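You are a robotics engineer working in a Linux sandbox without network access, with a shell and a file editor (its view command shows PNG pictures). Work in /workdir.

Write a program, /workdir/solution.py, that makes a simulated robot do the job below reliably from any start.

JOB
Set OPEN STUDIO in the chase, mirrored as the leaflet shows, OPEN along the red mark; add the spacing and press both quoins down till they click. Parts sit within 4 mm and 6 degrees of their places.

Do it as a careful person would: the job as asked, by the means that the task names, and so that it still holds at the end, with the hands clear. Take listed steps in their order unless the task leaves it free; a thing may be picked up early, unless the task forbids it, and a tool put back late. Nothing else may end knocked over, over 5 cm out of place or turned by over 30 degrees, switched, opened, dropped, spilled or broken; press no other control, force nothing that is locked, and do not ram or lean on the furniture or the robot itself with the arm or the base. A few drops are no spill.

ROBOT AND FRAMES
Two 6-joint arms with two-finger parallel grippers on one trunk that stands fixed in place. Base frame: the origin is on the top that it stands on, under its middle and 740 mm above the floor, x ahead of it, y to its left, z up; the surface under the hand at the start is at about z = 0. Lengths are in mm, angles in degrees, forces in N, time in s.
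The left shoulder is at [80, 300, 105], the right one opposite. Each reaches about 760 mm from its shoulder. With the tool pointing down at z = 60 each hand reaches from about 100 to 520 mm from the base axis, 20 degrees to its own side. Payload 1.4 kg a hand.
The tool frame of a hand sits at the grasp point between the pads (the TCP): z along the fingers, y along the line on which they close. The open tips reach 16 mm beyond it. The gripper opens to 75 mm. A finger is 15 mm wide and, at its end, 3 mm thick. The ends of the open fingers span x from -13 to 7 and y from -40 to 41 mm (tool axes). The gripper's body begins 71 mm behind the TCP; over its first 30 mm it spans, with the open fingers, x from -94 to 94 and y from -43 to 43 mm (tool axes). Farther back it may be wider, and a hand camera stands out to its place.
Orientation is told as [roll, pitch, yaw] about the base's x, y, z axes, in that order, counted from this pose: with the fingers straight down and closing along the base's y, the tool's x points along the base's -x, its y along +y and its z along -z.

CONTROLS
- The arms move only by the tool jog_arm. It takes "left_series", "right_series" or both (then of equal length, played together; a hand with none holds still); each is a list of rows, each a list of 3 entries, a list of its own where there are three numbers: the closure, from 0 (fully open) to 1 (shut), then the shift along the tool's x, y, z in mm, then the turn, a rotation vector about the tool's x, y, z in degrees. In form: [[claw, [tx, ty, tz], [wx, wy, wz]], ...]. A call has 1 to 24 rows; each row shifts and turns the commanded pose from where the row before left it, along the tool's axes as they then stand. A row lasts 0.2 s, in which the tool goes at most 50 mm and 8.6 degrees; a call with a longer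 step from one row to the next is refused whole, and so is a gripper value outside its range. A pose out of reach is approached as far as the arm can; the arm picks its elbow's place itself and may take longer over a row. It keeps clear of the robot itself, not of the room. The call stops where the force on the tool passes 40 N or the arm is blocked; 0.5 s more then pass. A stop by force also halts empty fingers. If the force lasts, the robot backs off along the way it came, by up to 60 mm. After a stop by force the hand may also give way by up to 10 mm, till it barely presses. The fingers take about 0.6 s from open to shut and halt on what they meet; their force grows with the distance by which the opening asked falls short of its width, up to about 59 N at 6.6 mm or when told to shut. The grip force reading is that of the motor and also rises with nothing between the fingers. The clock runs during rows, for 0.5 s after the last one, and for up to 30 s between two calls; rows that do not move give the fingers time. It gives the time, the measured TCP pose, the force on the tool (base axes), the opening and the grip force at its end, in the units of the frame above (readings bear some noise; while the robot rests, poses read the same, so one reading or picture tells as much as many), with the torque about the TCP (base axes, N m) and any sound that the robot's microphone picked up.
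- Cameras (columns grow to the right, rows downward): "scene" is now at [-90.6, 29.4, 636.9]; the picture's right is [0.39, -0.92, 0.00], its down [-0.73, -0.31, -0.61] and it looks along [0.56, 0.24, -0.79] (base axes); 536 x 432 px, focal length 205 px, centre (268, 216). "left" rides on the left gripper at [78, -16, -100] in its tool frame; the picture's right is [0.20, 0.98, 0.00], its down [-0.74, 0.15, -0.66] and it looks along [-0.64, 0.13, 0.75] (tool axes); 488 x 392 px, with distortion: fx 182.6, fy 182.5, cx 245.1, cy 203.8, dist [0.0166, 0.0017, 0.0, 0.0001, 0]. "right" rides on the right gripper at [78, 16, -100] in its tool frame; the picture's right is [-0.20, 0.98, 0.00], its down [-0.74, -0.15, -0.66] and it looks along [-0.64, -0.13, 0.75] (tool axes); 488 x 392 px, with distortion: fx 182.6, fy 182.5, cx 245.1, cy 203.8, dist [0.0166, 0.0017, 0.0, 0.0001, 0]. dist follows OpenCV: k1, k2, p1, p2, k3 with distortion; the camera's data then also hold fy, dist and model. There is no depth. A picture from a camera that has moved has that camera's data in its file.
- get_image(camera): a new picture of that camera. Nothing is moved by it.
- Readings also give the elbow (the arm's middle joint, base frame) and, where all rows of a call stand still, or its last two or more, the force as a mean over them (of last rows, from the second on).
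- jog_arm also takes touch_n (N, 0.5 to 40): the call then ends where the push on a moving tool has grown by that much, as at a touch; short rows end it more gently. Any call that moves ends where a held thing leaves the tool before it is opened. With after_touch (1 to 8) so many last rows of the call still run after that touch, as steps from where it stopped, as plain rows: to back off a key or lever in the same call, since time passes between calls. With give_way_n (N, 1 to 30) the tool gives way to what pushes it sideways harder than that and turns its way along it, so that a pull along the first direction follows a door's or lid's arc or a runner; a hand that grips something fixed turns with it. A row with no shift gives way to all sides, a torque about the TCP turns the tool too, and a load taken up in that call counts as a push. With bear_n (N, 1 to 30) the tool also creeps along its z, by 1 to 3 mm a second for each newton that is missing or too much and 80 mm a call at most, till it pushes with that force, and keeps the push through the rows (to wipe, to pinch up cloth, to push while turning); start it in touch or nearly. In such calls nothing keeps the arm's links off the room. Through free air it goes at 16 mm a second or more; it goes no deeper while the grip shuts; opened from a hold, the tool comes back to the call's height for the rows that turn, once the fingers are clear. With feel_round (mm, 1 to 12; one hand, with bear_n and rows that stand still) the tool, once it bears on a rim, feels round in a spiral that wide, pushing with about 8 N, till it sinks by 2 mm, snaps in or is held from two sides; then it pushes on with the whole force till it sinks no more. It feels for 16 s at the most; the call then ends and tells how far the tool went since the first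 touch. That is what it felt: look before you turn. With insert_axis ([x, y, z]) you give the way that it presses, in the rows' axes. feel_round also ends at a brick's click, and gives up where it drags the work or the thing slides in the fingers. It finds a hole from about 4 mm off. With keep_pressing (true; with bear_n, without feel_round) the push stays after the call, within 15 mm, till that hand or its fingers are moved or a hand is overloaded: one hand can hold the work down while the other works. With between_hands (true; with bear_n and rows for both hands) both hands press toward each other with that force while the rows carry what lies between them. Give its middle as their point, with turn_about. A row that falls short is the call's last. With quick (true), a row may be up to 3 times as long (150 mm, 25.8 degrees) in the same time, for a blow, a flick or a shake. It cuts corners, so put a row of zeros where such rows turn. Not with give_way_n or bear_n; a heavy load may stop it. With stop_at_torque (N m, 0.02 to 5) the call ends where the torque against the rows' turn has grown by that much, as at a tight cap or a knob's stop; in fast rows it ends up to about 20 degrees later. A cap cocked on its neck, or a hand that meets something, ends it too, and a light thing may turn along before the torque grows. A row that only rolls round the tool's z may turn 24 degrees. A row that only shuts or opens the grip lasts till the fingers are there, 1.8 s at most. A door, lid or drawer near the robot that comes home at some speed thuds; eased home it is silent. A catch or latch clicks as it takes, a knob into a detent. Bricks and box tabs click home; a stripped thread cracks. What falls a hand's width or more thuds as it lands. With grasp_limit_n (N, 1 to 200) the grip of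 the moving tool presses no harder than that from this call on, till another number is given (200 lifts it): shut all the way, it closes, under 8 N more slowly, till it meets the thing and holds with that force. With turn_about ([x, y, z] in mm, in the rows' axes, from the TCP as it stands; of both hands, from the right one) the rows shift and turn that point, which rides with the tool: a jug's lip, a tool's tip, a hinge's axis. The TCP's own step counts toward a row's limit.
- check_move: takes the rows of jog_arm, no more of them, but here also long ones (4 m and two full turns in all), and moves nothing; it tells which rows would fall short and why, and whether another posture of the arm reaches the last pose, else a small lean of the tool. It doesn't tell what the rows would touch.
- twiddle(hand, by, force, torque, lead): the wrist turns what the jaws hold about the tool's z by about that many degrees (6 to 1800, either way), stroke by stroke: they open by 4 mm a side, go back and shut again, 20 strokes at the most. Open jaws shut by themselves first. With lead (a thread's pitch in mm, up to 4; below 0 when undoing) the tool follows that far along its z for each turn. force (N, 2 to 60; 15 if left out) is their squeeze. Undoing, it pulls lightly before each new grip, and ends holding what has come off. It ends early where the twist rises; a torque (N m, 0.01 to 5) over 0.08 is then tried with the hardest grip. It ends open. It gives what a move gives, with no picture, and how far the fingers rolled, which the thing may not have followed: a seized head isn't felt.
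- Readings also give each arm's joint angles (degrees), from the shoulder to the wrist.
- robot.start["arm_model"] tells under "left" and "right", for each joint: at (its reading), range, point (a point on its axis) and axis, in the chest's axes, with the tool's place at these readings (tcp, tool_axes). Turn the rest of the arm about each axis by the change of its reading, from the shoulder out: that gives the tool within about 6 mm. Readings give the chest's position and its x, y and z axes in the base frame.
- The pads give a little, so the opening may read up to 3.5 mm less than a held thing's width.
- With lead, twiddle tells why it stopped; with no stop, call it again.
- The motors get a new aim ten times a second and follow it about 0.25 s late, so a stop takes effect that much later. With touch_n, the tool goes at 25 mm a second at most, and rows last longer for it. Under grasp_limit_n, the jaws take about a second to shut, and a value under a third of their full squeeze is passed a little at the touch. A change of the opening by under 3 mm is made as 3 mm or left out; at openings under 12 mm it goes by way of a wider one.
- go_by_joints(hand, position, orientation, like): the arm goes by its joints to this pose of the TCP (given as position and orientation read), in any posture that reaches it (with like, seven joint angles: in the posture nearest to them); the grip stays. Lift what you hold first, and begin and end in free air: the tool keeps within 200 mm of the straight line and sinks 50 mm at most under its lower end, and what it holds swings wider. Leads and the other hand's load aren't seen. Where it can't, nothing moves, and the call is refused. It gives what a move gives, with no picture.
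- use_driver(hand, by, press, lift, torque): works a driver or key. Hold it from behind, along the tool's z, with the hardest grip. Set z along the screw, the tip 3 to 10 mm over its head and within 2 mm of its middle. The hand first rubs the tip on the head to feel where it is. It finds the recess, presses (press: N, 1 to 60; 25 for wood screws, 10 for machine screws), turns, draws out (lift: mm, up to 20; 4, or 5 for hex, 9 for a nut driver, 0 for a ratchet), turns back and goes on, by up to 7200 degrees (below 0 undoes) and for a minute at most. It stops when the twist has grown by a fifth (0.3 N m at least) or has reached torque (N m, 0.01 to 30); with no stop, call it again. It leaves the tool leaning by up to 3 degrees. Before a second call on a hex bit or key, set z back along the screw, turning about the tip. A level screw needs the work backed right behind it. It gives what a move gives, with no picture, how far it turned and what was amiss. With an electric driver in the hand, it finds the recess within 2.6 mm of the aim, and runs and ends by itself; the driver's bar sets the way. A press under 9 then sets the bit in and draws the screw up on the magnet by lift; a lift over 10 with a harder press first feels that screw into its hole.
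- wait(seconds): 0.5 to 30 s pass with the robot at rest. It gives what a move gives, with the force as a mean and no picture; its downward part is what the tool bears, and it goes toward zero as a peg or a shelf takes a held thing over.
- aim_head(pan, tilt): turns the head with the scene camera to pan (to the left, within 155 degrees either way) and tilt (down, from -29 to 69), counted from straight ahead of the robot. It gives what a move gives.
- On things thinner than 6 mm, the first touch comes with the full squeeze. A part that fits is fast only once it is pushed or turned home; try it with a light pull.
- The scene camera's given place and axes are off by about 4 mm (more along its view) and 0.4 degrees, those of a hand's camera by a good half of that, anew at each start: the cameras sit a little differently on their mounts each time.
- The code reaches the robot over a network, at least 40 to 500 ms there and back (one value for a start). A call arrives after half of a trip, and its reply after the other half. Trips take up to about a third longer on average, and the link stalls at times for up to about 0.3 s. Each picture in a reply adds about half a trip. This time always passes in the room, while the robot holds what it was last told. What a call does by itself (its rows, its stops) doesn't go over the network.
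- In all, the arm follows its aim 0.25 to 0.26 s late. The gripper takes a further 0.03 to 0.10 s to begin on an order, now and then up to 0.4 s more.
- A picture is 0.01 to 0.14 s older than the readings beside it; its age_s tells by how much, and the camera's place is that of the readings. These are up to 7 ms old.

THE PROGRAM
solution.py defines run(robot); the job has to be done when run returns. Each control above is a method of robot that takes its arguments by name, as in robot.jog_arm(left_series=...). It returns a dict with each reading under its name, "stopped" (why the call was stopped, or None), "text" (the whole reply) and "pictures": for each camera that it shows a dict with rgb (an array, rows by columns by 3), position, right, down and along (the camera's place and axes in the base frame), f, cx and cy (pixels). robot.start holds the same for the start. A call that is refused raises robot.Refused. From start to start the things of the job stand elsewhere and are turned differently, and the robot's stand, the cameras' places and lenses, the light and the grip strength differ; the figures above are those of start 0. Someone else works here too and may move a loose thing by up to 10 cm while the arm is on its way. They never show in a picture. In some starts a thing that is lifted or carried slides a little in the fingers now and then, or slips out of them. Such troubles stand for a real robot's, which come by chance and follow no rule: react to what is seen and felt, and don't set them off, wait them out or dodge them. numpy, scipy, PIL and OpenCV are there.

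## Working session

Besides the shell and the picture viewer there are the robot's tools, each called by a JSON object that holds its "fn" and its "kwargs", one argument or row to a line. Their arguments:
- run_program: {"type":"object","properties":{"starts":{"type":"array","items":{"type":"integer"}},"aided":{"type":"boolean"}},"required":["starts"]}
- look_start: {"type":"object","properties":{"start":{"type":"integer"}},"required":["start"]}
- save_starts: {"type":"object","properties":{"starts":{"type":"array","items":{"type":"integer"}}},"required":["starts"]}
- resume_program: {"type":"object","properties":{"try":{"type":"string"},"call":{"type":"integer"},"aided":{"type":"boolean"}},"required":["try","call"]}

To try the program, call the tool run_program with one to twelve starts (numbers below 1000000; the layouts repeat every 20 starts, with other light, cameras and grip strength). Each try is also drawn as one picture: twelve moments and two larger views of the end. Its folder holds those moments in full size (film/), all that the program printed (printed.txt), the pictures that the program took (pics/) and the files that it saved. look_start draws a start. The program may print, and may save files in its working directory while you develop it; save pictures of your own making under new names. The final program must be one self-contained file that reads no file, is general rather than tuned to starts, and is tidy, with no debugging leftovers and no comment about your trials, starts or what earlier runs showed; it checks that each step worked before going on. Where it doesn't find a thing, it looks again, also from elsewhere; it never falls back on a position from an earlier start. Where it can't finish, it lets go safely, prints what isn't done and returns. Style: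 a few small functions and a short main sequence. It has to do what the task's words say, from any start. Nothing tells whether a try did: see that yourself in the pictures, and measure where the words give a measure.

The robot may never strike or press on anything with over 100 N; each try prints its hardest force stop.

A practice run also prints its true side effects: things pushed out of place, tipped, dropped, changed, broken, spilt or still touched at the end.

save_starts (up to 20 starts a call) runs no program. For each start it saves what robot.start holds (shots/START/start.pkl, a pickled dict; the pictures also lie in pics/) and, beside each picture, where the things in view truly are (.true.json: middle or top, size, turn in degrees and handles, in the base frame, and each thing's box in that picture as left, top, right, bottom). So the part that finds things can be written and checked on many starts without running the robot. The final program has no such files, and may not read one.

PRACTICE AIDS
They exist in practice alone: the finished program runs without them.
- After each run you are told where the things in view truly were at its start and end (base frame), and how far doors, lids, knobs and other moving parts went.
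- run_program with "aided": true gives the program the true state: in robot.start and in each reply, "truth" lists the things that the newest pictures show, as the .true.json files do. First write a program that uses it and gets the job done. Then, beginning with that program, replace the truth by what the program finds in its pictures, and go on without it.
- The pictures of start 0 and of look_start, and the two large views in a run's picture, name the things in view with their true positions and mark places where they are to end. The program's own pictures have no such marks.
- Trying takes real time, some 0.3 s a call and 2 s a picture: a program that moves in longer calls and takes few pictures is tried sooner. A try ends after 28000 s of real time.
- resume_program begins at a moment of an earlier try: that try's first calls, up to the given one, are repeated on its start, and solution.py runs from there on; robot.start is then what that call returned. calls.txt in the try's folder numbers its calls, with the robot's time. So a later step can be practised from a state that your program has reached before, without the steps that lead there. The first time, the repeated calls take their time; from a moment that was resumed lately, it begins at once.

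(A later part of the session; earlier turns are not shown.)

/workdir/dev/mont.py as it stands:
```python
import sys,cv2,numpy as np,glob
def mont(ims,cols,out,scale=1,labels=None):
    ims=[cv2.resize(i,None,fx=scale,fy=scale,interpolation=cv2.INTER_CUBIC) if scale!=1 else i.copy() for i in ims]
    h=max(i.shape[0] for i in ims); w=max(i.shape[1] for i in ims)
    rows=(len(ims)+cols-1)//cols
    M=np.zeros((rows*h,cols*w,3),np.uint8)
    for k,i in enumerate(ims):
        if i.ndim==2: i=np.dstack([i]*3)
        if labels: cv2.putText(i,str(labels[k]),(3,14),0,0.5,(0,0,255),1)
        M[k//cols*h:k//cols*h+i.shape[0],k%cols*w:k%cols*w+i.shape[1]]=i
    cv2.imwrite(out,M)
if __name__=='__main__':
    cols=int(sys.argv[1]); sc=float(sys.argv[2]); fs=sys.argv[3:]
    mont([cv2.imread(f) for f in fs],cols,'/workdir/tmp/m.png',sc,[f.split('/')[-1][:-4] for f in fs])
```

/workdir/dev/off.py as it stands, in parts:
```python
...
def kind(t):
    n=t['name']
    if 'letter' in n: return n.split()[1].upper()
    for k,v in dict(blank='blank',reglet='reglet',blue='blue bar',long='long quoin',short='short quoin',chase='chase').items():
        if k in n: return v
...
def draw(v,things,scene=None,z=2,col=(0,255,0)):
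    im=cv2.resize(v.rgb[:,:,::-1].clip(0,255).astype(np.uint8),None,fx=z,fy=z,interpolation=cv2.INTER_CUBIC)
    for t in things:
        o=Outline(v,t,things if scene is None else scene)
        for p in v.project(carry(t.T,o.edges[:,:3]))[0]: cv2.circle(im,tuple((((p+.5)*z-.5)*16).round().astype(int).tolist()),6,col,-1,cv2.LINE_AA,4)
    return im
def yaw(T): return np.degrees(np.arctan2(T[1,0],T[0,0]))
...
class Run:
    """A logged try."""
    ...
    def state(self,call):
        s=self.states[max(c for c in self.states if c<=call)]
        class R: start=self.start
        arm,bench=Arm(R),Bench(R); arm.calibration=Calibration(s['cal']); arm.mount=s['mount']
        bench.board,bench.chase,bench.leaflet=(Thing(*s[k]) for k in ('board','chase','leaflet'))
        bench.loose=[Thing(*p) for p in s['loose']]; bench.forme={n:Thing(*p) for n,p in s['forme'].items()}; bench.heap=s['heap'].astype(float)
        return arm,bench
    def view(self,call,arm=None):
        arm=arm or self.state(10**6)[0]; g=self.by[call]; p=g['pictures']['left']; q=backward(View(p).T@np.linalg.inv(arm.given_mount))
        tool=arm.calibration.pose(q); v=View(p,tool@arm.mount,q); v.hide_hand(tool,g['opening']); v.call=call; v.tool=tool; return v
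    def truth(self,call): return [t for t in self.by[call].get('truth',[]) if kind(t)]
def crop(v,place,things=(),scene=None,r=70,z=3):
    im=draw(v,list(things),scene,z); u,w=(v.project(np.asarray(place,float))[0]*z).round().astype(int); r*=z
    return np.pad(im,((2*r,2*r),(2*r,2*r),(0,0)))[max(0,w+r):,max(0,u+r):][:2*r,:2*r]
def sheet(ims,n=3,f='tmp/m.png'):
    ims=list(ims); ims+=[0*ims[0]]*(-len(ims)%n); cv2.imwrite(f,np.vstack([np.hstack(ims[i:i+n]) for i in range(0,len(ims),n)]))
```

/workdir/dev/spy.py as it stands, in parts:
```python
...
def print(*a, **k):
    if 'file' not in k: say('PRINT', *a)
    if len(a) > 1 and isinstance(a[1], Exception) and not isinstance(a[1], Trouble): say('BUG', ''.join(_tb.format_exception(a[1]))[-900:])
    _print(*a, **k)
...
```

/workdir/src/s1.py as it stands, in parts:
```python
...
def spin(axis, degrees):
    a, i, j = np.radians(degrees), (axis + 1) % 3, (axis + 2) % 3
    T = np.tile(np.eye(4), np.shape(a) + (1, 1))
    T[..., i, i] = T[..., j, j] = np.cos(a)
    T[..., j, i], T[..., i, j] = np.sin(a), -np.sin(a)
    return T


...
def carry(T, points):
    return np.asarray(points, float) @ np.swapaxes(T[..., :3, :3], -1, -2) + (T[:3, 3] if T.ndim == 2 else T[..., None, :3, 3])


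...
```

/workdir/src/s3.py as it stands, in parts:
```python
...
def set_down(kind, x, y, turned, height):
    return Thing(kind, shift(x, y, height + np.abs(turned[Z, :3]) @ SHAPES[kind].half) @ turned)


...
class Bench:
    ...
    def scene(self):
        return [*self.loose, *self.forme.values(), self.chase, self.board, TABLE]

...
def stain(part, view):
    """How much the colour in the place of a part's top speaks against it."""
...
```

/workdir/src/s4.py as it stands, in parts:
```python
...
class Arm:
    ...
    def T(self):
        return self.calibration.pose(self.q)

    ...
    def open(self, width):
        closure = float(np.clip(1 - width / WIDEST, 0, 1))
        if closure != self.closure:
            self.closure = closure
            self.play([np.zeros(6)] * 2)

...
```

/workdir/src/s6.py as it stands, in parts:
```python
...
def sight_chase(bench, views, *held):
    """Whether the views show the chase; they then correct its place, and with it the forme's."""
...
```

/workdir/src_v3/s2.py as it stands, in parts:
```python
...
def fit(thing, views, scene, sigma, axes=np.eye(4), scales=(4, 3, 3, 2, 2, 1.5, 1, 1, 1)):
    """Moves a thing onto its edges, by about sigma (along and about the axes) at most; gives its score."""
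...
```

```bash
cd /workdir && cat tmp/q1.py; python tmp/q1.py 023_start11 975 994 | cut -c1-200; python tmp/q1.py 023_start23 1083 1097 | cut -c1-200
```

```text
exec(open('/workdir/dev/off.py').read())
r=Run(sys.argv[1]); a,b=int(sys.argv[2]),int(sys.argv[3])
arm,bench=r.state(a)
for n,k,rep in r.calls:
    if a<=n<=b:
        rows=k['left_series']; T=arm.calibration.pose(backward(read_pose(rep))); tip=carry(T,[0,0,16])
        print(n,len(rows),{x:y for x,y in k.items() if x!='left_series'},'sum',np.sum([x[1] for x in rows],0),'tip(chase)',local(bench.chase,tip),'F',np.array(rep['left_wrist_force']),'w',rep['left_gripper_width'],'lean %.0f'%(180-tilt(T)),(rep['stopped'] or '')[:60],re.findall('heard[^\n]*',rep['text']))
976 19 {} sum [ -42.1 -174.3  -46.9] tip(chase) [-57.3 -19.6  71.1] F [-0.6  0.4 -0.9] w 41.2 lean 0  []
979 4 {} sum [ 2.4 -0.7 33.7] tip(chase) [-56.5 -16.9  41.9] F [ 0.7 -0.2  0.8] w 41.2 lean 1  []
980 2 {} sum [1.1 1.1 4. ] tip(chase) [-55.5 -18.   37.4] F [ 1.6 -0.1  0.5] w 41.2 lean 1  []
981 4 {} sum [ 0.8  0.5 23.6] tip(chase) [-55.  -17.7  28.3] F [ 0.   2.2 10.2] w 41.2 lean 1  []
982 4 {} sum [ -1.7  -1.5 -41.6] tip(chase) [-55.  -17.6  52.7] F [-1.6  0.3 -0.1] w 41.2 lean 2  []
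984 19 {} sum [ 21.7 177.7  -3.8] tip(chase) [-154.5 -173.4   56.3] F [ 0.3 -0.4 -0.1] w 41.0 lean 1  []
985 4 {} sum [ 2.1 -1.4 31.7] tip(chase) [-154.3 -174.7   29.3] F [-0.2  0.4  1.1] w 41.0 lean 1  []
986 2 {} sum [ 1.1 -0.1  4.7] tip(chase) [-153.7 -177.1   23.6] F [-0.4 -1.  -0.3] w 41.0 lean 1  []
987 2 {} sum [-1.2  0.6 -1.1] tip(chase) [-153.5 -175.9   22.9] F [-0.5 -0.2 -0.8] w 41.0 lean 1  []
988 2 {} sum [ 0.1  0.9 -1.9] tip(chase) [-153.9 -175.9   22.9] F [ 0.4 -0.1 -1.1] w 41.0 lean 1  []
989 2 {} sum [-0.   0.5 -1.8] tip(chase) [-155.  -175.8   25.1] F [ 1.1 -0.1 -0.3] w 41.0 lean 1  []
990 4 {} sum [-0.2 -1.8 24.5] tip(chase) [-156.3 -175.7    3.4] F [ 0.6 -0.1  1. ] w 41.0 lean 1  []
991 2 {} sum [ 0.3 -2.   2.8] tip(chase) [-154.2 -176.5   -0.3] F [-0.2  0.5  1.1] w 41.0 lean 1  []
992 2 {} sum [-0.5  0.1 -1. ] tip(chase) [-154.4 -176.3   -0.3] F [-0.7 -0.3  0.5] w 41.0 lean 1  []
993 2 {} sum [-0.3 -0.1 -1.1] tip(chase) [-154.7 -176.1   -0.1] F [ 1.7  1.  -0.7] w 41.0 lean 1  []
994 2 {} sum [0. 0. 0.] tip(chase) [-154.1 -176.3   -0.2] F [ 0.2 -0.7 -0.2] w 49.0 lean 1  []
1084 16 {} sum [-221.9 -160.2  -33.9] tip(chase) [-55.5 -18.6  71.7] F [-0.9  1.6 -0.5] w 41.1 lean 0  []
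1087 4 {} sum [ 4.3 -0.5 34.1] tip(chase) [-53.6 -18.4  39.1] F [ 0.1 -0.6  1.2] w 41.1 lean 1  []
1088 2 {} sum [ 0.6 -0.7  1.4] tip(chase) [-53.2 -17.8  37.8] F [ 0.1 -0.3  1.3] w 41.1 lean 1  []
1089 4 {} sum [ 1.6  0.2 24.1] tip(chase) [-54.1 -18.2  27.9] F [ 3.5 -2.2  9.5] w 41.1 lean 1  []
1090 4 {} sum [ -1.5  -0.7 -41.8] tip(chase) [-51.2 -17.3  51.3] F [ 0.3 -0.3 -2. ] w 41.1 lean 1  []
1093 16 {} sum [217.6 157.5 -19.5] tip(chase) [ 175.2 -130.4   57.5] F [0.  0.  0.4] w 41.1 lean 0  []
1094 4 {} sum [ 2.3 -0.2 32.6] tip(chase) [ 175.3 -132.7   26.9] F [-0.1 -0.1  0.9] w 41.1 lean 0  []
1095 2 {} sum [ 1.1 -1.3  2. ] tip(chase) [ 176.2 -130.8   24.6] F [0.3 0.2 0.6] w 41.1 lean 1  []
1096 4 {} sum [ 0.9 -0.4 23.6] tip(chase) [ 176.2 -131.4    0.9] F [0.2 0.2 0.8] w 41.1 lean 1  []
1097 2 {} sum [0. 0. 0.] tip(chase) [ 176.4 -130.2    0. ] F [-1.8 -1.  -0.2] w 49.1 lean 1  []
```

```bash
cd /workdir && cat > tmp/c1.py <<'E'
exec(open('/workdir/dev/off.py').read())
for name,calls in (('023_start11',(870,1070)),('023_start23',(1020,1170))):
    r=Run(name); last=None
    for g in r.pics:
        if calls[0]<=g['call']<=calls[1]:
            t={x['name']:x for x in g.get('truth',[])}
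            s=' '.join('%s %s %s'%(k[:8],np.round(t[k]['centre'],1),t[k].get('turn',t[k].get('yaw'))) for k in t if 'chase' in k or 'letter i' in k)
            if s!=last: print(name,g['call'],s)
            last=s
print(g['truth'][0])
E
python tmp/c1.py | cut -c1-220
```

```text
023_start11 877 type cha [328. 232.  17.] -132.0 letter i [334. 266.  25.] 48.0
023_start11 1000 type cha [328. 232.  17.] -132.0 letter i [336. 268.  25.] 48.0
023_start11 1067 type cha [328. 232.  17.] -132.0 letter i [335. 265.  25.] 48.0
023_start23 1029 type cha [323. 240.  17.] 136.0 letter i [357. 233.  25.] -45.0
023_start23 1103 type cha [323. 240.  17.] 136.0 letter i [360. 231.  25.] -44.0
023_start23 1168 type cha [323. 240.  17.] 136.0 letter i [357. 233.  25.] -44.0
{'name': 'type chase', 'centre': [322.0, 240.0, 17.0], 'size': [198.0, 160.0, 16.0], 'yaw': 136.0, 'tilt': 0, 'foot_top_z': [9.0, 25.0]}
```

```bash
cd /workdir && cat > tmp/c2.py <<'E'
exec(open('/workdir/dev/off.py').read())
ims=[]
for name,calls in (('023_start11',(898,977,1051)),('023_start23',(1048,1085,1155))):
    r=Run(name)
    for c in calls:
        c=max(k for k in r.by if k<=c)
        arm,bench=r.state(c); v=r.view(c,arm); before=bench.chase.T.copy()
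        sight_chase(bench,[v]); print(name,c,before[:3,3],bench.chase.place,bench.chase.score)
        ims.append(crop(v,carry(bench.chase.T,[-10,0,10]),[bench.chase,*bench.forme.values()],r=130,z=2))
sheet(ims)
E
python tmp/c2.py
```

```text
023_start11 898 [318.6 231.5   9.2] [314.9 226.4   9.1] 0
023_start11 977 [314.9 226.4   9.1] [318.4 231.1   9.1] 0
023_start11 1051 [318.2 231.5   9.1] [318.2 231.1   9.1] 0
023_start23 1048 [324.4 238.9   9.3] [318.8 243.1   9.3] 0
023_start23 1085 [318.8 243.1   9.3] [323.4 239.    9.3] 0
023_start23 1155 [323.7 239.2   9.3] [323.3 239.    9.4] 0
```

View /workdir/tmp/m.png

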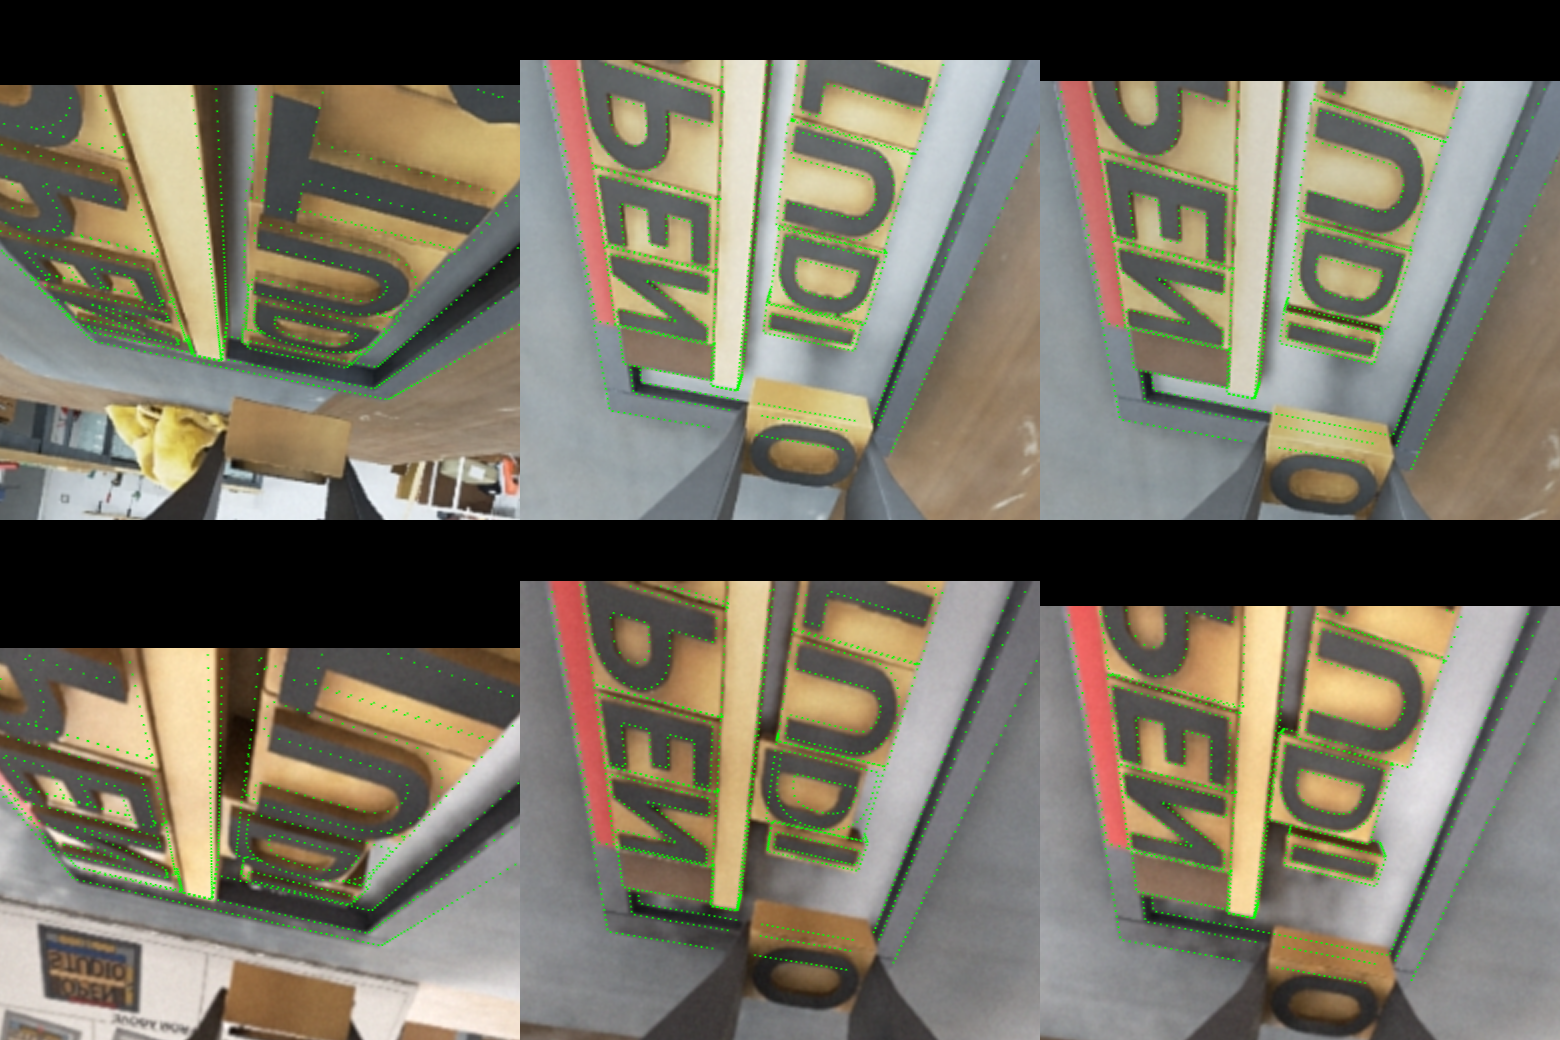

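```bash
cd /workdir && grep -n -A32 "^def set_part" src_v3/s8.py; grep -n -A22 "^def bring" src_v3/s8.py
```

```text
149:def set_part(arm, bench, number):
150-    """Brings a part into the chase, turning it or fetching it nearer on the way if need be."""
151-    kind = FORME[number][0]
152-    for _ in range(10):
153-        plan = best_plan(arm, bench, number)
154-        grasp = grip(arm, bench, plan)
155-        part = gauge(arm, bench, plan)
156-        if plan.gauging or part is not plan.part:
157-            let_go(arm, arm.opening + 4)
158-            bench.loose.append(part)
159-            continue
160-        stop, grasp = bring(arm, bench, plan, grasp)
161-        if plan.after[stop] == 0:
162-            return put_in(arm, bench, number, landing(bench, number)[stop], grasp, plan.width)
163-        put_down(arm, plan.stops[stop] @ grasp, plan.width)
164-        settle(arm, bench, part.at(plan.stops[stop]), part)
165-    raise Trouble("the %s did not come right" % kind)
166-
167-
168-def put_in(arm, bench, number, pose, grasp, width):
169-    """Lowers the held part into the chase, slides it against its neighbour and checks that it stays there."""
170-    kind, u, _ = FORME[number]
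171-    arm.clicked = False
172-    rest = (0, 0, -QUOIN_DROP) if kind in QUOINS else (u - pose[X, 3], 0, 0)
173-    put_down(arm, bench.chase.T @ pose @ grasp, width, None if kind in QUOINS else bench.chase.T[:3, :3] @ rest)
174-    bench.forme[number] = Thing(kind, bench.chase.T @ shift(*rest) @ pose)
175-    check(arm, bench, [number], [arm.look()])
176-
177-
178-def check(arm, bench, numbers, views=()):
179-    for part in inspect(arm, bench, numbers, views):
180-        raise Trouble("the %s is not where it was put" % part.kind)
181-
53:def bring(arm, bench, plan, grasp):
54-    """Lifts the gripped part and carries it over its next stop; gives the stop's number and the tool's pose in its frame."""
55-    reached = None
56-    with suppress(NoWay):
57-        arm.move(lifted(arm.T, HOVER))
58-    try:
59-        for _ in range(4):
60-            stop, rise = plan.next_stop(arm, bench, grasp, reached)
61-            if stop == reached:
62-                return stop, between(plan.stops[stop], lifted(plan.stops[stop] @ grasp, rise))
63-            carry_over(arm, bench, plan.part, plan.stops[stop], grasp)
64-            reached, view = stop, arm.look()
65-            held = sight_held(arm, bench, plan.part, grasp, view)
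66-            grasp = between(held.T, arm.T)
67-            if plan.after[stop] == 0 and not sight_chase(bench, [view], held):
68-                raise Trouble("the chase is not where it was")
69-        raise Trouble("the %s keeps sliding" % plan.part.kind)
70-    except Trouble:
71-        if arm.opening > plan.width - 5:
72-            carry_over(arm, bench, plan.part, plan.part.T, grasp)
73-            put_down(arm, plan.part.T @ grasp, plan.width)
74-        raise
75-
```

```bash
cd /workdir && python tmp/q1.py 023_start13 733 767 | cut -c1-170; sed -n '733,765p' runs/023_start13/calls.txt | cut -c1-60 | tr '\n' ';' | cut -c1-1500; cat > tmp/c3.py <<'E'
exec(open('/workdir/dev/off.py').read())
r=Run('023_start13'); print([c for c in r.by if 725<c<770])
ims=[]
for c in [c for c in r.by if 725<c<766]:
    arm,bench=r.state(c); v=r.view(c,arm); ims.append(draw(v,[bench.chase],z=1))
for c in (1118,1180,1241):
    c=min(k for k in r.by if k>=c); arm,bench=r.state(c); v=r.view(c,arm); ims.append(draw(v,bench.loose,z=1)); print(c,[t for t in r.truth(c) if kind(t)=='D'])
for c in (1135,1193,1258): print(c,[t for k in r.by if c<=k<c+35 for t in r.truth(k) if kind(t)=='D'][:1])
sheet(ims)
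E
python tmp/c3.py
```

```text
733 2 {} sum [ 0.3  0.6 -3.1] tip(chase) [ 152.8 -389.3   24.5] F [ 0.6 -0.2  0.1] w 61.0 lean 14  []
734 10 {} sum [ 0.7  0.4 24.2] tip(chase) [ 156.1 -395.6   11.4] F [-0.1  0.   0.4] w 61.0 lean 15  []
735 3 {} sum [-1.9 -2.5  9.8] tip(chase) [ 156.6 -394.7    0.6] F [ 0.  -0.3  0.7] w 61.0 lean 14  []
736 2 {} sum [0. 0. 0.] tip(chase) [ 156.6 -395.8    0.7] F [0.9 0.3 1.5] w 41.6 lean 15  []
737 4 {} sum [  5.4   4.6 -29.1] tip(chase) [ 157.  -394.5   29. ] F [-2.9 -1.6 -0.2] w 41.6 lean 14  []
740 24 {} sum [-255.1 -370.1  -95.1] tip(chase) [-59.7  33.6  70.6] F [ 1.8 -1.3 -0.2] w 41.6 lean 10  []
761 2 {} sum [0. 0. 0.] tip(chase) [-59.6  33.8  70.6] F [ 0.5 -0.3  0.4] w 49.4 lean 10  []
762 10 {} sum [  0.   -0.5 -25. ] tip(chase) [-61.4  34.6  95.2] F [-0.3  0.8 -1.1] w 49.4 lean 10  []
763 4 {} sum [  8.5  -1.7 -33.5] tip(chase) [-61.3  35.8 128.9] F [-0.2  0.4 -0.7] w 49.4 lean 4  []
765 24 {} sum [-303.2   67.7   18. ] tip(chase) [ -37.9 -268.    89.9] F [5.2 1.6 2.1] w 49.4 lean 20  []
766 4 {} sum [-18.   -7.   -1.5] tip(chase) [ -26.3 -282.8   88.8] F [-2.  -1.8 -1.4] w 49.4 lean 21  []
767 2 {} sum [0. 0. 0.] tip(chase) [ -26.4 -282.9   88.8] F [-0.7 -1.5 -0.3] w 74.5 lean 21  []
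733 710.7 s jog_arm;734 713.5 s jog_arm;735 714.8 s jog_arm;736 716.6 s jog_arm;737 718.1 s jog_arm;738 718.4 s check_move;739 718.6 s check_move;740 724.1 s jog_arm;741 724.4 s get_image;742 724.8 s check_move;743 725.0 s check_move;744 725.2 s check_move;745 725.5 s check_move;746 725.7 s check_move;747 725.9 s check_move;748 726.1 s check_move;749 726.4 s check_move;750 726.6 s check_move;751 726.9 s check_move;752 727.1 s check_move;753 727.3 s check_move;754 727.6 s check_move;755 727.8 s check_move;756 728.0 s check_move;757 728.2 s check_move;758 728.5 s check_move;759 728.7 s check_move;760 729.0 s check_move;761 730.1 s jog_arm;762 732.8 s jog_arm;763 734.3 s jog_arm;764 734.6 s check_move;765 740.2 s jog_arm;
[730, 741, 768]
1119 [{'name': 'letter d block', 'centre': [452.0, 409.0, 21.0], 'size': [28.0, 42.0, 23.0], 'yaw': 70.0, 'tilt': 0, 'foot_top_z': [9.0, 32.0]}]
1181 [{'name': 'letter d block', 'centre': [451.0, 409.0, 21.0], 'size': [28.0, 42.0, 23.0], 'yaw': 69.0, 'tilt': 0, 'foot_top_z': [9.0, 32.0]}]
1242 [{'name': 'letter d block', 'centre': [448.0, 410.0, 21.0], 'size': [28.0, 42.0, 23.0], 'yaw': 69.0, 'tilt': 0, 'foot_top_z': [9.0, 32.0]}]
1135 [{'name': 'letter d block', 'centre': [451.0, 409.0, 21.0], 'size': [28.0, 42.0, 23.0], 'yaw': 69.0, 'tilt': 0, 'foot_top_z': [9.0, 32.0]}]
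1193 [{'name': 'letter d block', 'centre': [448.0, 410.0, 21.0], 'size': [28.0, 42.0, 23.0], 'yaw': 69.0, 'tilt': 0, 'foot_top_z': [9.0, 32.0]}]
1258 [{'name': 'letter d block', 'centre': [446.0, 411.0, 21.0], 'size': [28.0, 42.0, 23.0], 'yaw': 69.0, 'tilt': 0, 'foot_top_z': [9.0, 32.0]}]
```

View /workdir/tmp/m.png

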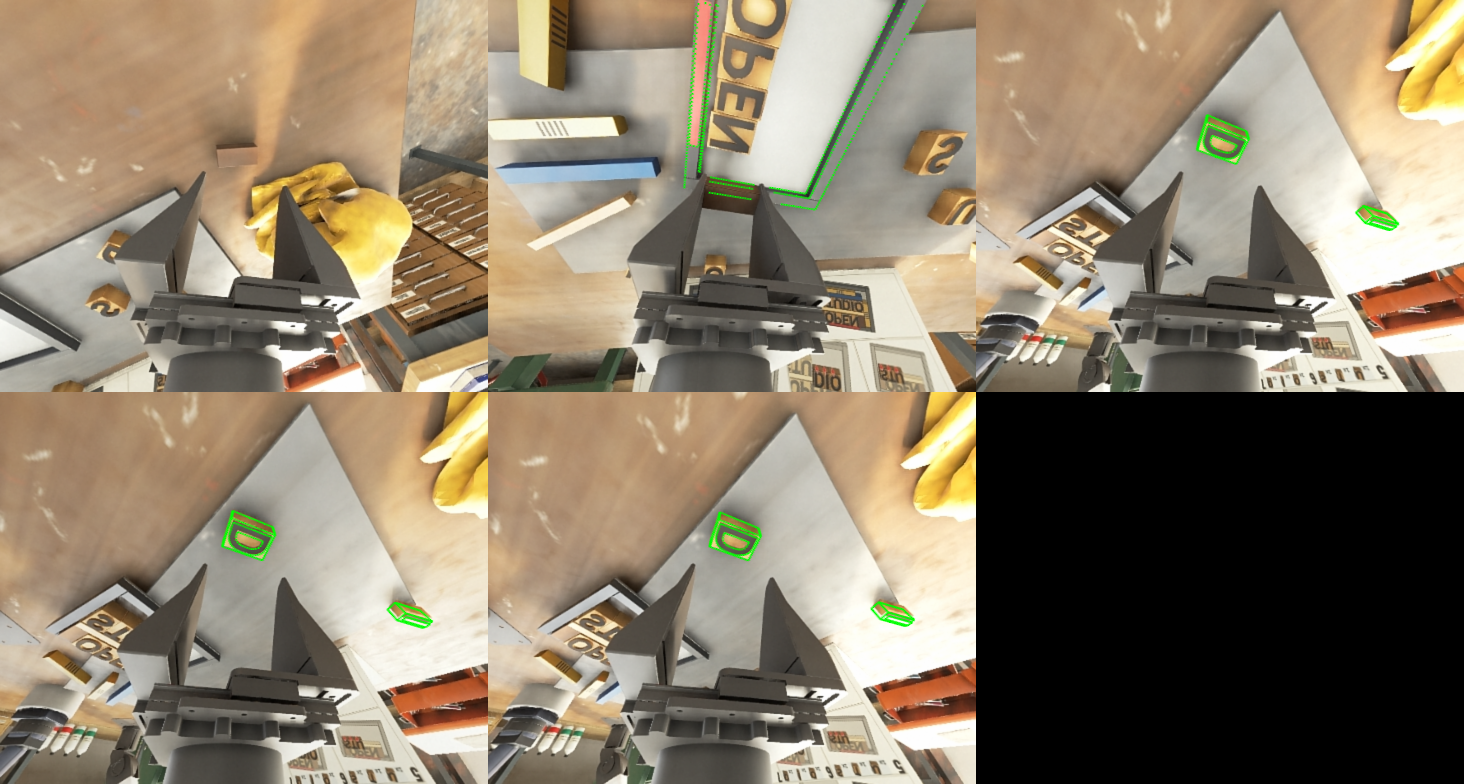

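```bash
cd /workdir && for s in 29 34; do echo == $s; grep -B5 -A7 "Setback" runs/023_start$s/log.txt | grep -v "move calls" | sed 's/stock views.*/stock/' | cut -c1-170; done
```

```text
== 29
[1701 c1594 r1863]   push 11 1 [ 0.8 -1.2 -0.5]
[1714 c1605 r1873]   push 12 1 [-0.8 -1.1 -0.2]
[1734 c1622 r1889]   closed [ 0.1 -2.3 -0.7] [ 0.7 -1.9 -0.7] [ 1.  -1.7 -0.5] [ 0.9 -1.5 -0.2] [ 0.9 -1.2 -0.2] [-0.6 -1.  -0.4]
[1734 c1622 r1889] SET 13 blue bar refusals 0
[1734 c1622 r1890] PRINT Setback: the blue bar can't be taken
[1782 c1657 r1927] stock
[1782 c1657 r1928]     chase [ 1.8 -2.7 -0.2 -0.   0.  -0.3] [262.9 277.4   9.6] y47.0 t6.3
[1788 c1660 r1933]     chase [-1.4  1.9  0.2 -0.  -0.   0.3] [260.5 277.7   9.5] y47.3 t6.3
[1788 c1660 r1935] candidates blue bar 0.85
[1801 c1666 r1946]   study blue bar [172.   45.9  18.2] y45 t0 s0.85 -> blue bar [172.8  46.   18.1] y45 t0 s0.88
[1801 c1666 r1946] stock missing {}
[1801 c1666 r1946]   push 7 1 [ 0.2 -1.7 -1. ]
--
[1985 c1805 r2097]   push 11 1 [ 0.8 -1.1 -0.3]
[1998 c1815 r2108]   push 12 1 [-0.6 -1.   0.1]
[2019 c1832 r2125]   closed [ 0.4 -2.2 -1. ] [ 0.8 -1.9 -0.8] [ 1.1 -1.7 -0.8] [ 1.  -1.5 -0.4] [ 1.  -1.2 -0.4] [ 0.3 -1.3  0.3]
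[2019 c1832 r2125] SET 13 blue bar refusals 0
[2019 c1832 r2125] PRINT Setback: the blue bar can't be taken
[2078 c1874 r2166] stock
[2078 c1874 r2167]     chase [ 1.2 -2.1 -0.2  0.   0.  -0.3] [261.6 278.2   9.5] y47.1 t6.3
[2083 c1877 r2173] candidates blue bar 0.82
[2095 c1883 r2183]   study blue bar [172.7  46.3  18.1] y45 t0 s0.82 -> blue bar [172.7  45.9  18. ] y45 t0 s0.86
[2095 c1883 r2183] stock missing {}
[2095 c1883 r2183] SET 13 blue bar refusals 0
[2095 c1914 r2192]   pick blue bar [172.7  45.9  18. ] y45 t0 s0.86 cost 2.1 spare 12 lean 10 pad [0. 0. 5.]
== 34
[415 c215 r849]     chase [-3.2  0.4 -0.   0.   0.   0.7] [341.2 201.4   9.6] y-134.9 t0.2
[415 c216 r850]   stop 0 after 0.0 slid [1.6 0.2 0.7] s0.68
[432 c229 r866]     chase [ 1.9  0.8 -0.   0.   0.  -0.3] [340.5 199.5   9.6] y-135.2 t0.2
[432 c229 r866]   offset [ 0.6 -9.  -0.8] s0.88
[432 c229 r866] SET 2 P refusals 0
[432 c229 r866] PRINT Setback: the P is missing
[476 c266 r897] stock
[483 c269 r916] candidates blank 0.85; P 0.57
[510 c277 r941]   study blank [270.4 335.4   9. ] y63 t0 s0.85 -> blank [270.6 336.1   9. ] y63 t0 s0.81
[535 c286 r965]   study P [647.6 278.9  20.5] y88 t0 s0.57 -> None
[535 c286 r965] stock missing {'P': 1}
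[535 c286 r965] SET 2 P refusals 0
[535 c286 r965] PRINT Setback: the P is missing
[593 c327 r999] stock
[599 c330 r1005]     chase [ 2.   0.1 -0.   0.   0.  -0.3] [340.2 199.9   9.5] y-135.1 t0.1
[599 c330 r1019] candidates P 0.54
[629 c340 r1044]   study P [646.4 278.1  20.5] y88 t0 s0.54 -> D [646.4 278.4  20.5] y-93 t180 s0.51
[629 c340 r1044] stock missing {}
[629 c340 r1044] SET 2 P refusals 0
[629 c341 r1056]   pick P [646.4 278.4  20.5] y-93 t180 s0.00 cost 18.3 spare 12 lean 50 pad [ 0.   0.  -1.2]
--
[1803 c1211 r2092]   tight [ 1.6 -0.   0.3] [ 0.9  1.1 -0.1] [ 0.7  0.3 -0.1] [0.6 0.3 0. ]
[1803 c1211 r2092] SET 15 short quoin refusals 1
[1803 c1235 r2107]   pick short quoin [113.6 136.5   8.2] y59 t90 s0.81 cost 25.5 spare 12 lean 10 pad [15.  4.  0.]
[1825 c1246 r2115]   held 20.3/21 seen [ 1.6  0.  -1.3] s0.85
[1830 c1252 r2120]    ! stopped in row 12 (left hand): the held thing left the tool; the commanded pose is now the measured one {'stopped in row 12 (left hand)': 'the hel
[1830 c1252 r2120] PRINT Setback: the arm was stopped: stopped in row 12 (left hand): the held thing left the tool; the commanded pose is now the measured one
[1876 c1289 r2154] stock
[1880 c1292 r2160] candidates short quoin 0.81
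[1900 c1301 r2175]   study short quoin [170.8 130.9  19.7] y126 t0 s0.81 -> short quoin [171.3 131.2  19.6] y126 t0 s0.75
[1900 c1301 r2175] stock missing {}
[1900 c1301 r2175] TIGHTEN
[1906 c1304 r2180]   tight [ 0.5 -0.1  0.2] [-0.7  1.1 -0.1] [-0.5  0.7 -0.4] [-0.7  0.1 -0.1]
[1906 c1304 r2180] SET 15 short quoin refusals 24
```

```bash
cd /workdir && for s in 38 27 37; do echo == $s; grep -B3 -A6 "Setback" runs/023_start$s/log.txt | grep -v "move calls" | sed 's/stock views.*/stock/' | cut -c1-170; done; for s in 29 34 38; do echo == $s; head -30 runs/023_start$s/log.txt | grep "study\|candidates\|missing" | cut -c1-250; done
```

```text
== 38
[1207 c792 r1311]   push 12 1 [-1.1 -9.2  0.4]
[1227 c807 r1326]   closed [-1.1  1.1 -0.2] [-1.2  0.9  0. ] [-1.3  1.1  0.1] [-1.7  1.2 -0.9] [-1.4  1.1  0.2] [-1.1  0.9  0.6]
[1227 c807 r1326] SET 13 blue bar refusals 0
[1227 c807 r1326] PRINT Setback: the blue bar is missing
[1273 c842 r1359] stock
[1280 c845 r1367] candidates blue bar 0.87
[1292 c851 r1376]   study blue bar [182.9  46.1  18.2] y45 t0 s0.87 -> blue bar [183.1  46.   18.2] y45 t0 s0.87
[1292 c851 r1376] stock missing {}
[1292 c851 r1376] SET 13 blue bar refusals 0
[1292 c852 r1379]   pick blue bar [183.1  46.   18.2] y45 t0 s0.87 cost 1.6 spare 12 lean 0 pad [0. 0. 5.]
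== 27
[543 c384 r782] SET 6 reglet refusals 0
[543 c385 r784]   pick reglet [205.7  19.8  18.3] y45 t0 s0.94 cost 2.3 spare 12 lean 10 pad [0. 0. 5.]
[557 c393 r792]   held 0.0/13 seen [-0.7  0.1  0.1] s0.88
[557 c393 r792] PRINT Setback: the fingers missed the reglet
[600 c429 r822] stock
[607 c432 r830] candidates reglet 0.89
[617 c438 r838]   study reglet [242.8 -39.8  18. ] y45 t0 s0.89 -> reglet [242.9 -40.1  18.3] y45 t0 s0.88
[617 c438 r838] stock missing {}
[617 c438 r838] SET 6 reglet refusals 0
[617 c439 r840]   pick reglet [242.9 -40.1  18.3] y45 t0 s0.88 cost 2.4 spare 12 lean 10 pad [0. 0. 5.]
== 37
[897 c1052 r1137] SET 12 O refusals 100
[897 c1053 r1139]   pick O [431.8 406.7  20.5] y-135 t0 s0.87 cost 0.8 spare 12 lean 10 pad [ 0.   0.  -1.2]
[912 c1064 r1147]   held 0.0/42 seen [-1.4 -0.8  0. ] s0.82
[912 c1064 r1147] PRINT Setback: the fingers missed the O
[954 c1100 r1175] stock
[960 c1103 r1182] candidates O 0.85
[960 c1103 r1182] stock missing {}
[960 c1103 r1182] SET 12 O refusals 100
[960 c1104 r1184]   pick O [386.6 336.3  20.4] y-135 t0 s0.85 cost 0.7 spare 12 lean 0 pad [ 0.   0.  -1.2]
[977 c1115 r1194]   held 41.1/42 seen [ 0.5  0.9 -0. ] s0.87
== 29
[77 c57 r435] candidates O 0.82; I 0.80; E 0.80; T 0.79; N 0.78; O 0.78; U 0.77; S 0.73; D 0.72; P 0.71; blue bar 0.85; blank 0.80; short quoin 0.74; long quoin 0.73; reglet 0.72; blank 0.61
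[119 c65 r496]   study S [509.6 404.8  20.7] y159 t0 s0.73 -> S [510.4 405.5  20.6] y159 t0 s0.73
[142 c72 r526]   study D [457.9 455.5  20.5] y-170 t0 s0.72 -> D [457.7 456.   20.6] y-170 t0 s0.67
[174 c82 r586]   study P [558.5 354.7  20.6] y78 t0 s0.71 -> P [558.5 354.3  25.1] y78 t2 s0.60
[199 c88 r609]   study blue bar [172.2  46.3  18.1] y45 t0 s0.85 -> blue bar [172.6  46.6  18.3] y45 t0 s0.84
[216 c96 r622]   study blank [459.1 354.4  18. ] y174 t0 s0.80 -> blank [460.1 355.2  18.1] y-6 t0 s0.61
[227 c102 r637]   study short quoin [109.7 166.5   8. ] y67 t90 s0.74 -> short quoin [110.  166.6   8.1] y67 t90 s0.68
[242 c108 r649]   study long quoin [141.9  76.5  19.6] y45 t0 s0.73 -> long quoin [141.9  78.3  19.6] y45 t0 s0.69
[258 c118 r663]   study reglet [144.1 -49.   18.1] y34 t0 s0.72 -> reglet [144.6 -49.4  18.2] y34 t0 s0.72
[278 c127 r676]   study blank [352.3 431.3   9. ] y-10 t0 s0.61 -> blank [352.8 431.4   9. ] y170 t0 s0.61
[278 c127 r676] stock missing {}
== 34
[70 c58 r461] candidates O 0.88; D 0.88; S 0.86; O 0.86; N 0.83; E 0.82; U 0.71; T 0.69; reglet 0.89; long quoin 0.88; blue bar 0.86; P 0.65; short quoin 0.85; blank 0.73; blank 0.70; I 0.53; blank 0.52
[111 c65 r523]   study U [650.4 362.6  18. ] y132 t18 s0.71 -> U [650.  362.9  20.1] y132 t18 s0.62
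[142 c76 r550]   study T [323.6 -59.3  15.8] y56 t7 s0.69 -> T [323.7 -55.6  25.5] y54 t1 s0.83
[157 c82 r568]   study reglet [190.9  10.8  18.3] y39 t0 s0.89 -> reglet [191.7  11.5  18.3] y39 t0 s0.91
[171 c88 r592]   study long quoin [157.   73.5  19.6] y45 t0 s0.88 -> long quoin [158.5  73.8  19.7] y45 t0 s0.86
[188 c96 r608]   study blue bar [203.5 157.6  18.1] y139 t0 s0.86 -> blue bar [203.6 157.5  18.1] y139 t0 s0.87
[204 c104 r637]   study P [647.6 277.3  20.5] y88 t0 s0.65 -> None
[226 c112 r656]   study short quoin [113.4 137.5   8. ] y59 t90 s0.85 -> short quoin [114.6 137.9   8. ] y59 t90 s0.71
[242 c120 r677]   study blank [552.4 470.   13.8] y139 t15 s0.73 -> blank [552.6 470.   14.9] y140 t14 s0.62
[261 c128 r707]   study blank [355.8 370.3   9. ] y53 t0 s0.70 -> None
[286 c137 r732]   study I [614.2 405.5   6.5] y-74 t90 s0.53 -> I [614.7 405.5  18.4] y-86 t15 s0.53
[308 c145 r759]   study blank [69.6 81.2 16.2] y148 t23 s0.52 -> None
[308 c145 r759] stock missing {'blank': 1, 'P': 1}
== 38
[77 c57 r288] candidates T 0.88; O 0.88; O 0.88; S 0.87; U 0.85; I 0.83; E 0.83; N 0.81; P 0.79; D 0.78; blank 0.92; reglet 0.88; blank 0.88; blue bar 0.87; long quoin 0.82; short quoin 0.79
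[119 c65 r319]   study blank [490.8 354.2  18.1] y46 t0 s0.92 -> blank [490.5 354.   22.5] y45 t0 s0.88
[140 c76 r353]   study reglet [ 232.5 -167.6    9. ] y169 t0 s0.88 -> reglet [ 230.6 -163.4   15.1] y169 t4 s0.90
[156 c83 r371]   study blank [499.6 428.6  18.1] y-163 t0 s0.88 -> blank [498.6 429.5  18.1] y17 t0 s0.85
[169 c89 r397]   study blue bar [182.9  46.9  18.2] y45 t0 s0.87 -> long quoin [154.2  77.   19.8] y45 t0 s0.89
[185 c95 r418]   study long quoin [152.9  77.3  19.5] y45 t0 s0.82 -> None
[200 c102 r443]   study short quoin [120.  177.1   8. ] y5 t90 s0.79 -> short quoin [119.7 177.3   8.1] y5 t90 s0.81
[200 c102 r443] stock missing {'blue bar': 1}
```

```bash
cd /workdir && sed -n '/SET 2 P/,/SET 3 E/p' runs/023_start34/log.txt | tail -22 | grep -v "move calls" | cut -c1-150; cat > tmp/c4.py <<'E'
exec(open('/workdir/dev/off.py').read())
r=Run('023_start34'); ims=[]
for c in [c for c in r.by if 96<c<=104 or 277<c<=286 or 330<c<=340]:
    arm,bench=r.state(c); v=r.view(c,arm); p=set_down('P',647,278,spin(Z,88),9)
    s=fit(p,[v],bench.scene(),(6,6,.1,.2,.2,6)); print(c,p.place,yaw(p.T),s,stain(p,v),p.expected,[t for t in r.truth(c) if kind(t)=='P'])
    ims.append(crop(v,p.place,[],r=55,z=4))
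sheet(ims)
E
python tmp/c4.py
```

```text
[678 c366 r1076]   held 26.1/27 seen [ 0.8  0.5 -0. ] s0.56
[685 c372 r1083]   stop 31 after 14.0 slid [-0.6 -0.   0.1] s0.91
[692 c378 r1090]   borne 5.162208250527648
[699 c383 r1102]   pick P [252. 458.  21.] y-140 t90 s0.00 cost 9.1 spare 12 lean 40 pad [0. 0. 5.]
[724 c398 r1113]   held 25.7/27 seen [1.7 0.  1.6] s0.74
[732 c406 r1122]   stop 98 after 5.0 slid [4.2 0.  0.1] s0.39
[744 c417 r1136]   borne 6.524831047061159
[765 c430 r1156]   study P [364.  534.   11.5] y120 t0 s0.00 -> P [365.3 532.2  11.5] y-55 t180 s0.76
[765 c431 r1168]   pick P [365.3 532.2  11.5] y-55 t180 s0.76 cost 18.2 spare 12 lean 50 pad [ 0.   0.  -1.2]
[791 c441 r1177]   held 26.1/27 seen [ 0.9  2.5 -0.1] s0.78
[799 c448 r1185]   stop 31 after 14.0 slid [-1.8 -0.1 -0.6] s0.79
[814 c460 r1205]   pick P [252. 458.  21.] y-140 t90 s0.00 cost 9.1 spare 12 lean 40 pad [0. 0. 5.]
[836 c473 r1216]   held 26.1/27 seen [ 1.1  0.  -0.1] s0.79
[845 c481 r1225]   stop 98 after 5.0 slid [-1.4 -0.1 -0.8] s0.38
[871 c498 r1253]   study P [364.  534.   11.5] y120 t0 s0.00 -> P [366.4 536.2  11.6] y120 t0 s0.70
[871 c499 r1257]   pick P [366.4 536.2  11.6] y120 t0 s0.70 cost 0.6 spare 12 lean 0 pad [ 0.   0.  -1.2]
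[896 c508 r1267]   held 41.0/42 seen [-0.8 -0.1 -0. ] s0.84
[903 c515 r1275]   stop 0 after 0.0 slid [ 0.3  0.  -0.2] s0.61
[918 c527 r1289]   offset [-0.5 -7.4  0.3] s0.81
[918 c527 r1289] SET 3 E refusals 0
99 [648.  275.6  20.5] 87.2078182001997 0.5408367494508889 0.2 172.2374458642502 [{'name': 'letter p block', 'centre': [637.0, 282.0, 21.0], 'size': [27.0, 42.0, 23.0], 'yaw': 87.0, 'tilt': 0, 'foot_top_z': [9.0, 32.0]}]
104 [649.3 282.8  20.5] 87.92774766669271 0.4883098122656982 0.0 157.76823347584957 [{'name': 'letter p block', 'centre': [637.0, 282.0, 21.0], 'size': [27.0, 42.0, 23.0], 'yaw': 87.0, 'tilt': 0, 'foot_top_z': [9.0, 32.0]}]
281 [647.4 274.9  20.5] 87.08402009119159 0.5529299480725424 0.2 170.04897436390718 [{'name': 'letter p block', 'centre': [637.0, 282.0, 21.0], 'size': [27.0, 42.0, 23.0], 'yaw': 87.0, 'tilt': 0, 'foot_top_z': [9.0, 32.0]}]
286 [647.3 280.2  20.5] 87.8027265272959 0.5166461398507848 0.0 158.87177085709638 [{'name': 'letter p block', 'centre': [637.0, 282.0, 21.0], 'size': [27.0, 42.0, 23.0], 'yaw': 87.0, 'tilt': 0, 'foot_top_z': [9.0, 32.0]}]
335 [647.4 277.5  20.5] 87.15919626214522 0.5553894464396555 0.2 174.87312782434424 [{'name': 'letter p block', 'centre': [637.0, 282.0, 21.0], 'size': [27.0, 42.0, 23.0], 'yaw': 87.0, 'tilt': 0, 'foot_top_z': [9.0, 32.0]}]
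340 [647.8 279.   20.5] 90.43348879118803 0.4828214669669738 0.0 103.42022009809276 [{'name': 'letter p block', 'centre': [637.0, 282.0, 21.0], 'size': [27.0, 42.0, 23.0], 'yaw': 87.0, 'tilt': 0, 'foot_top_z': [9.0, 32.0]}]
```

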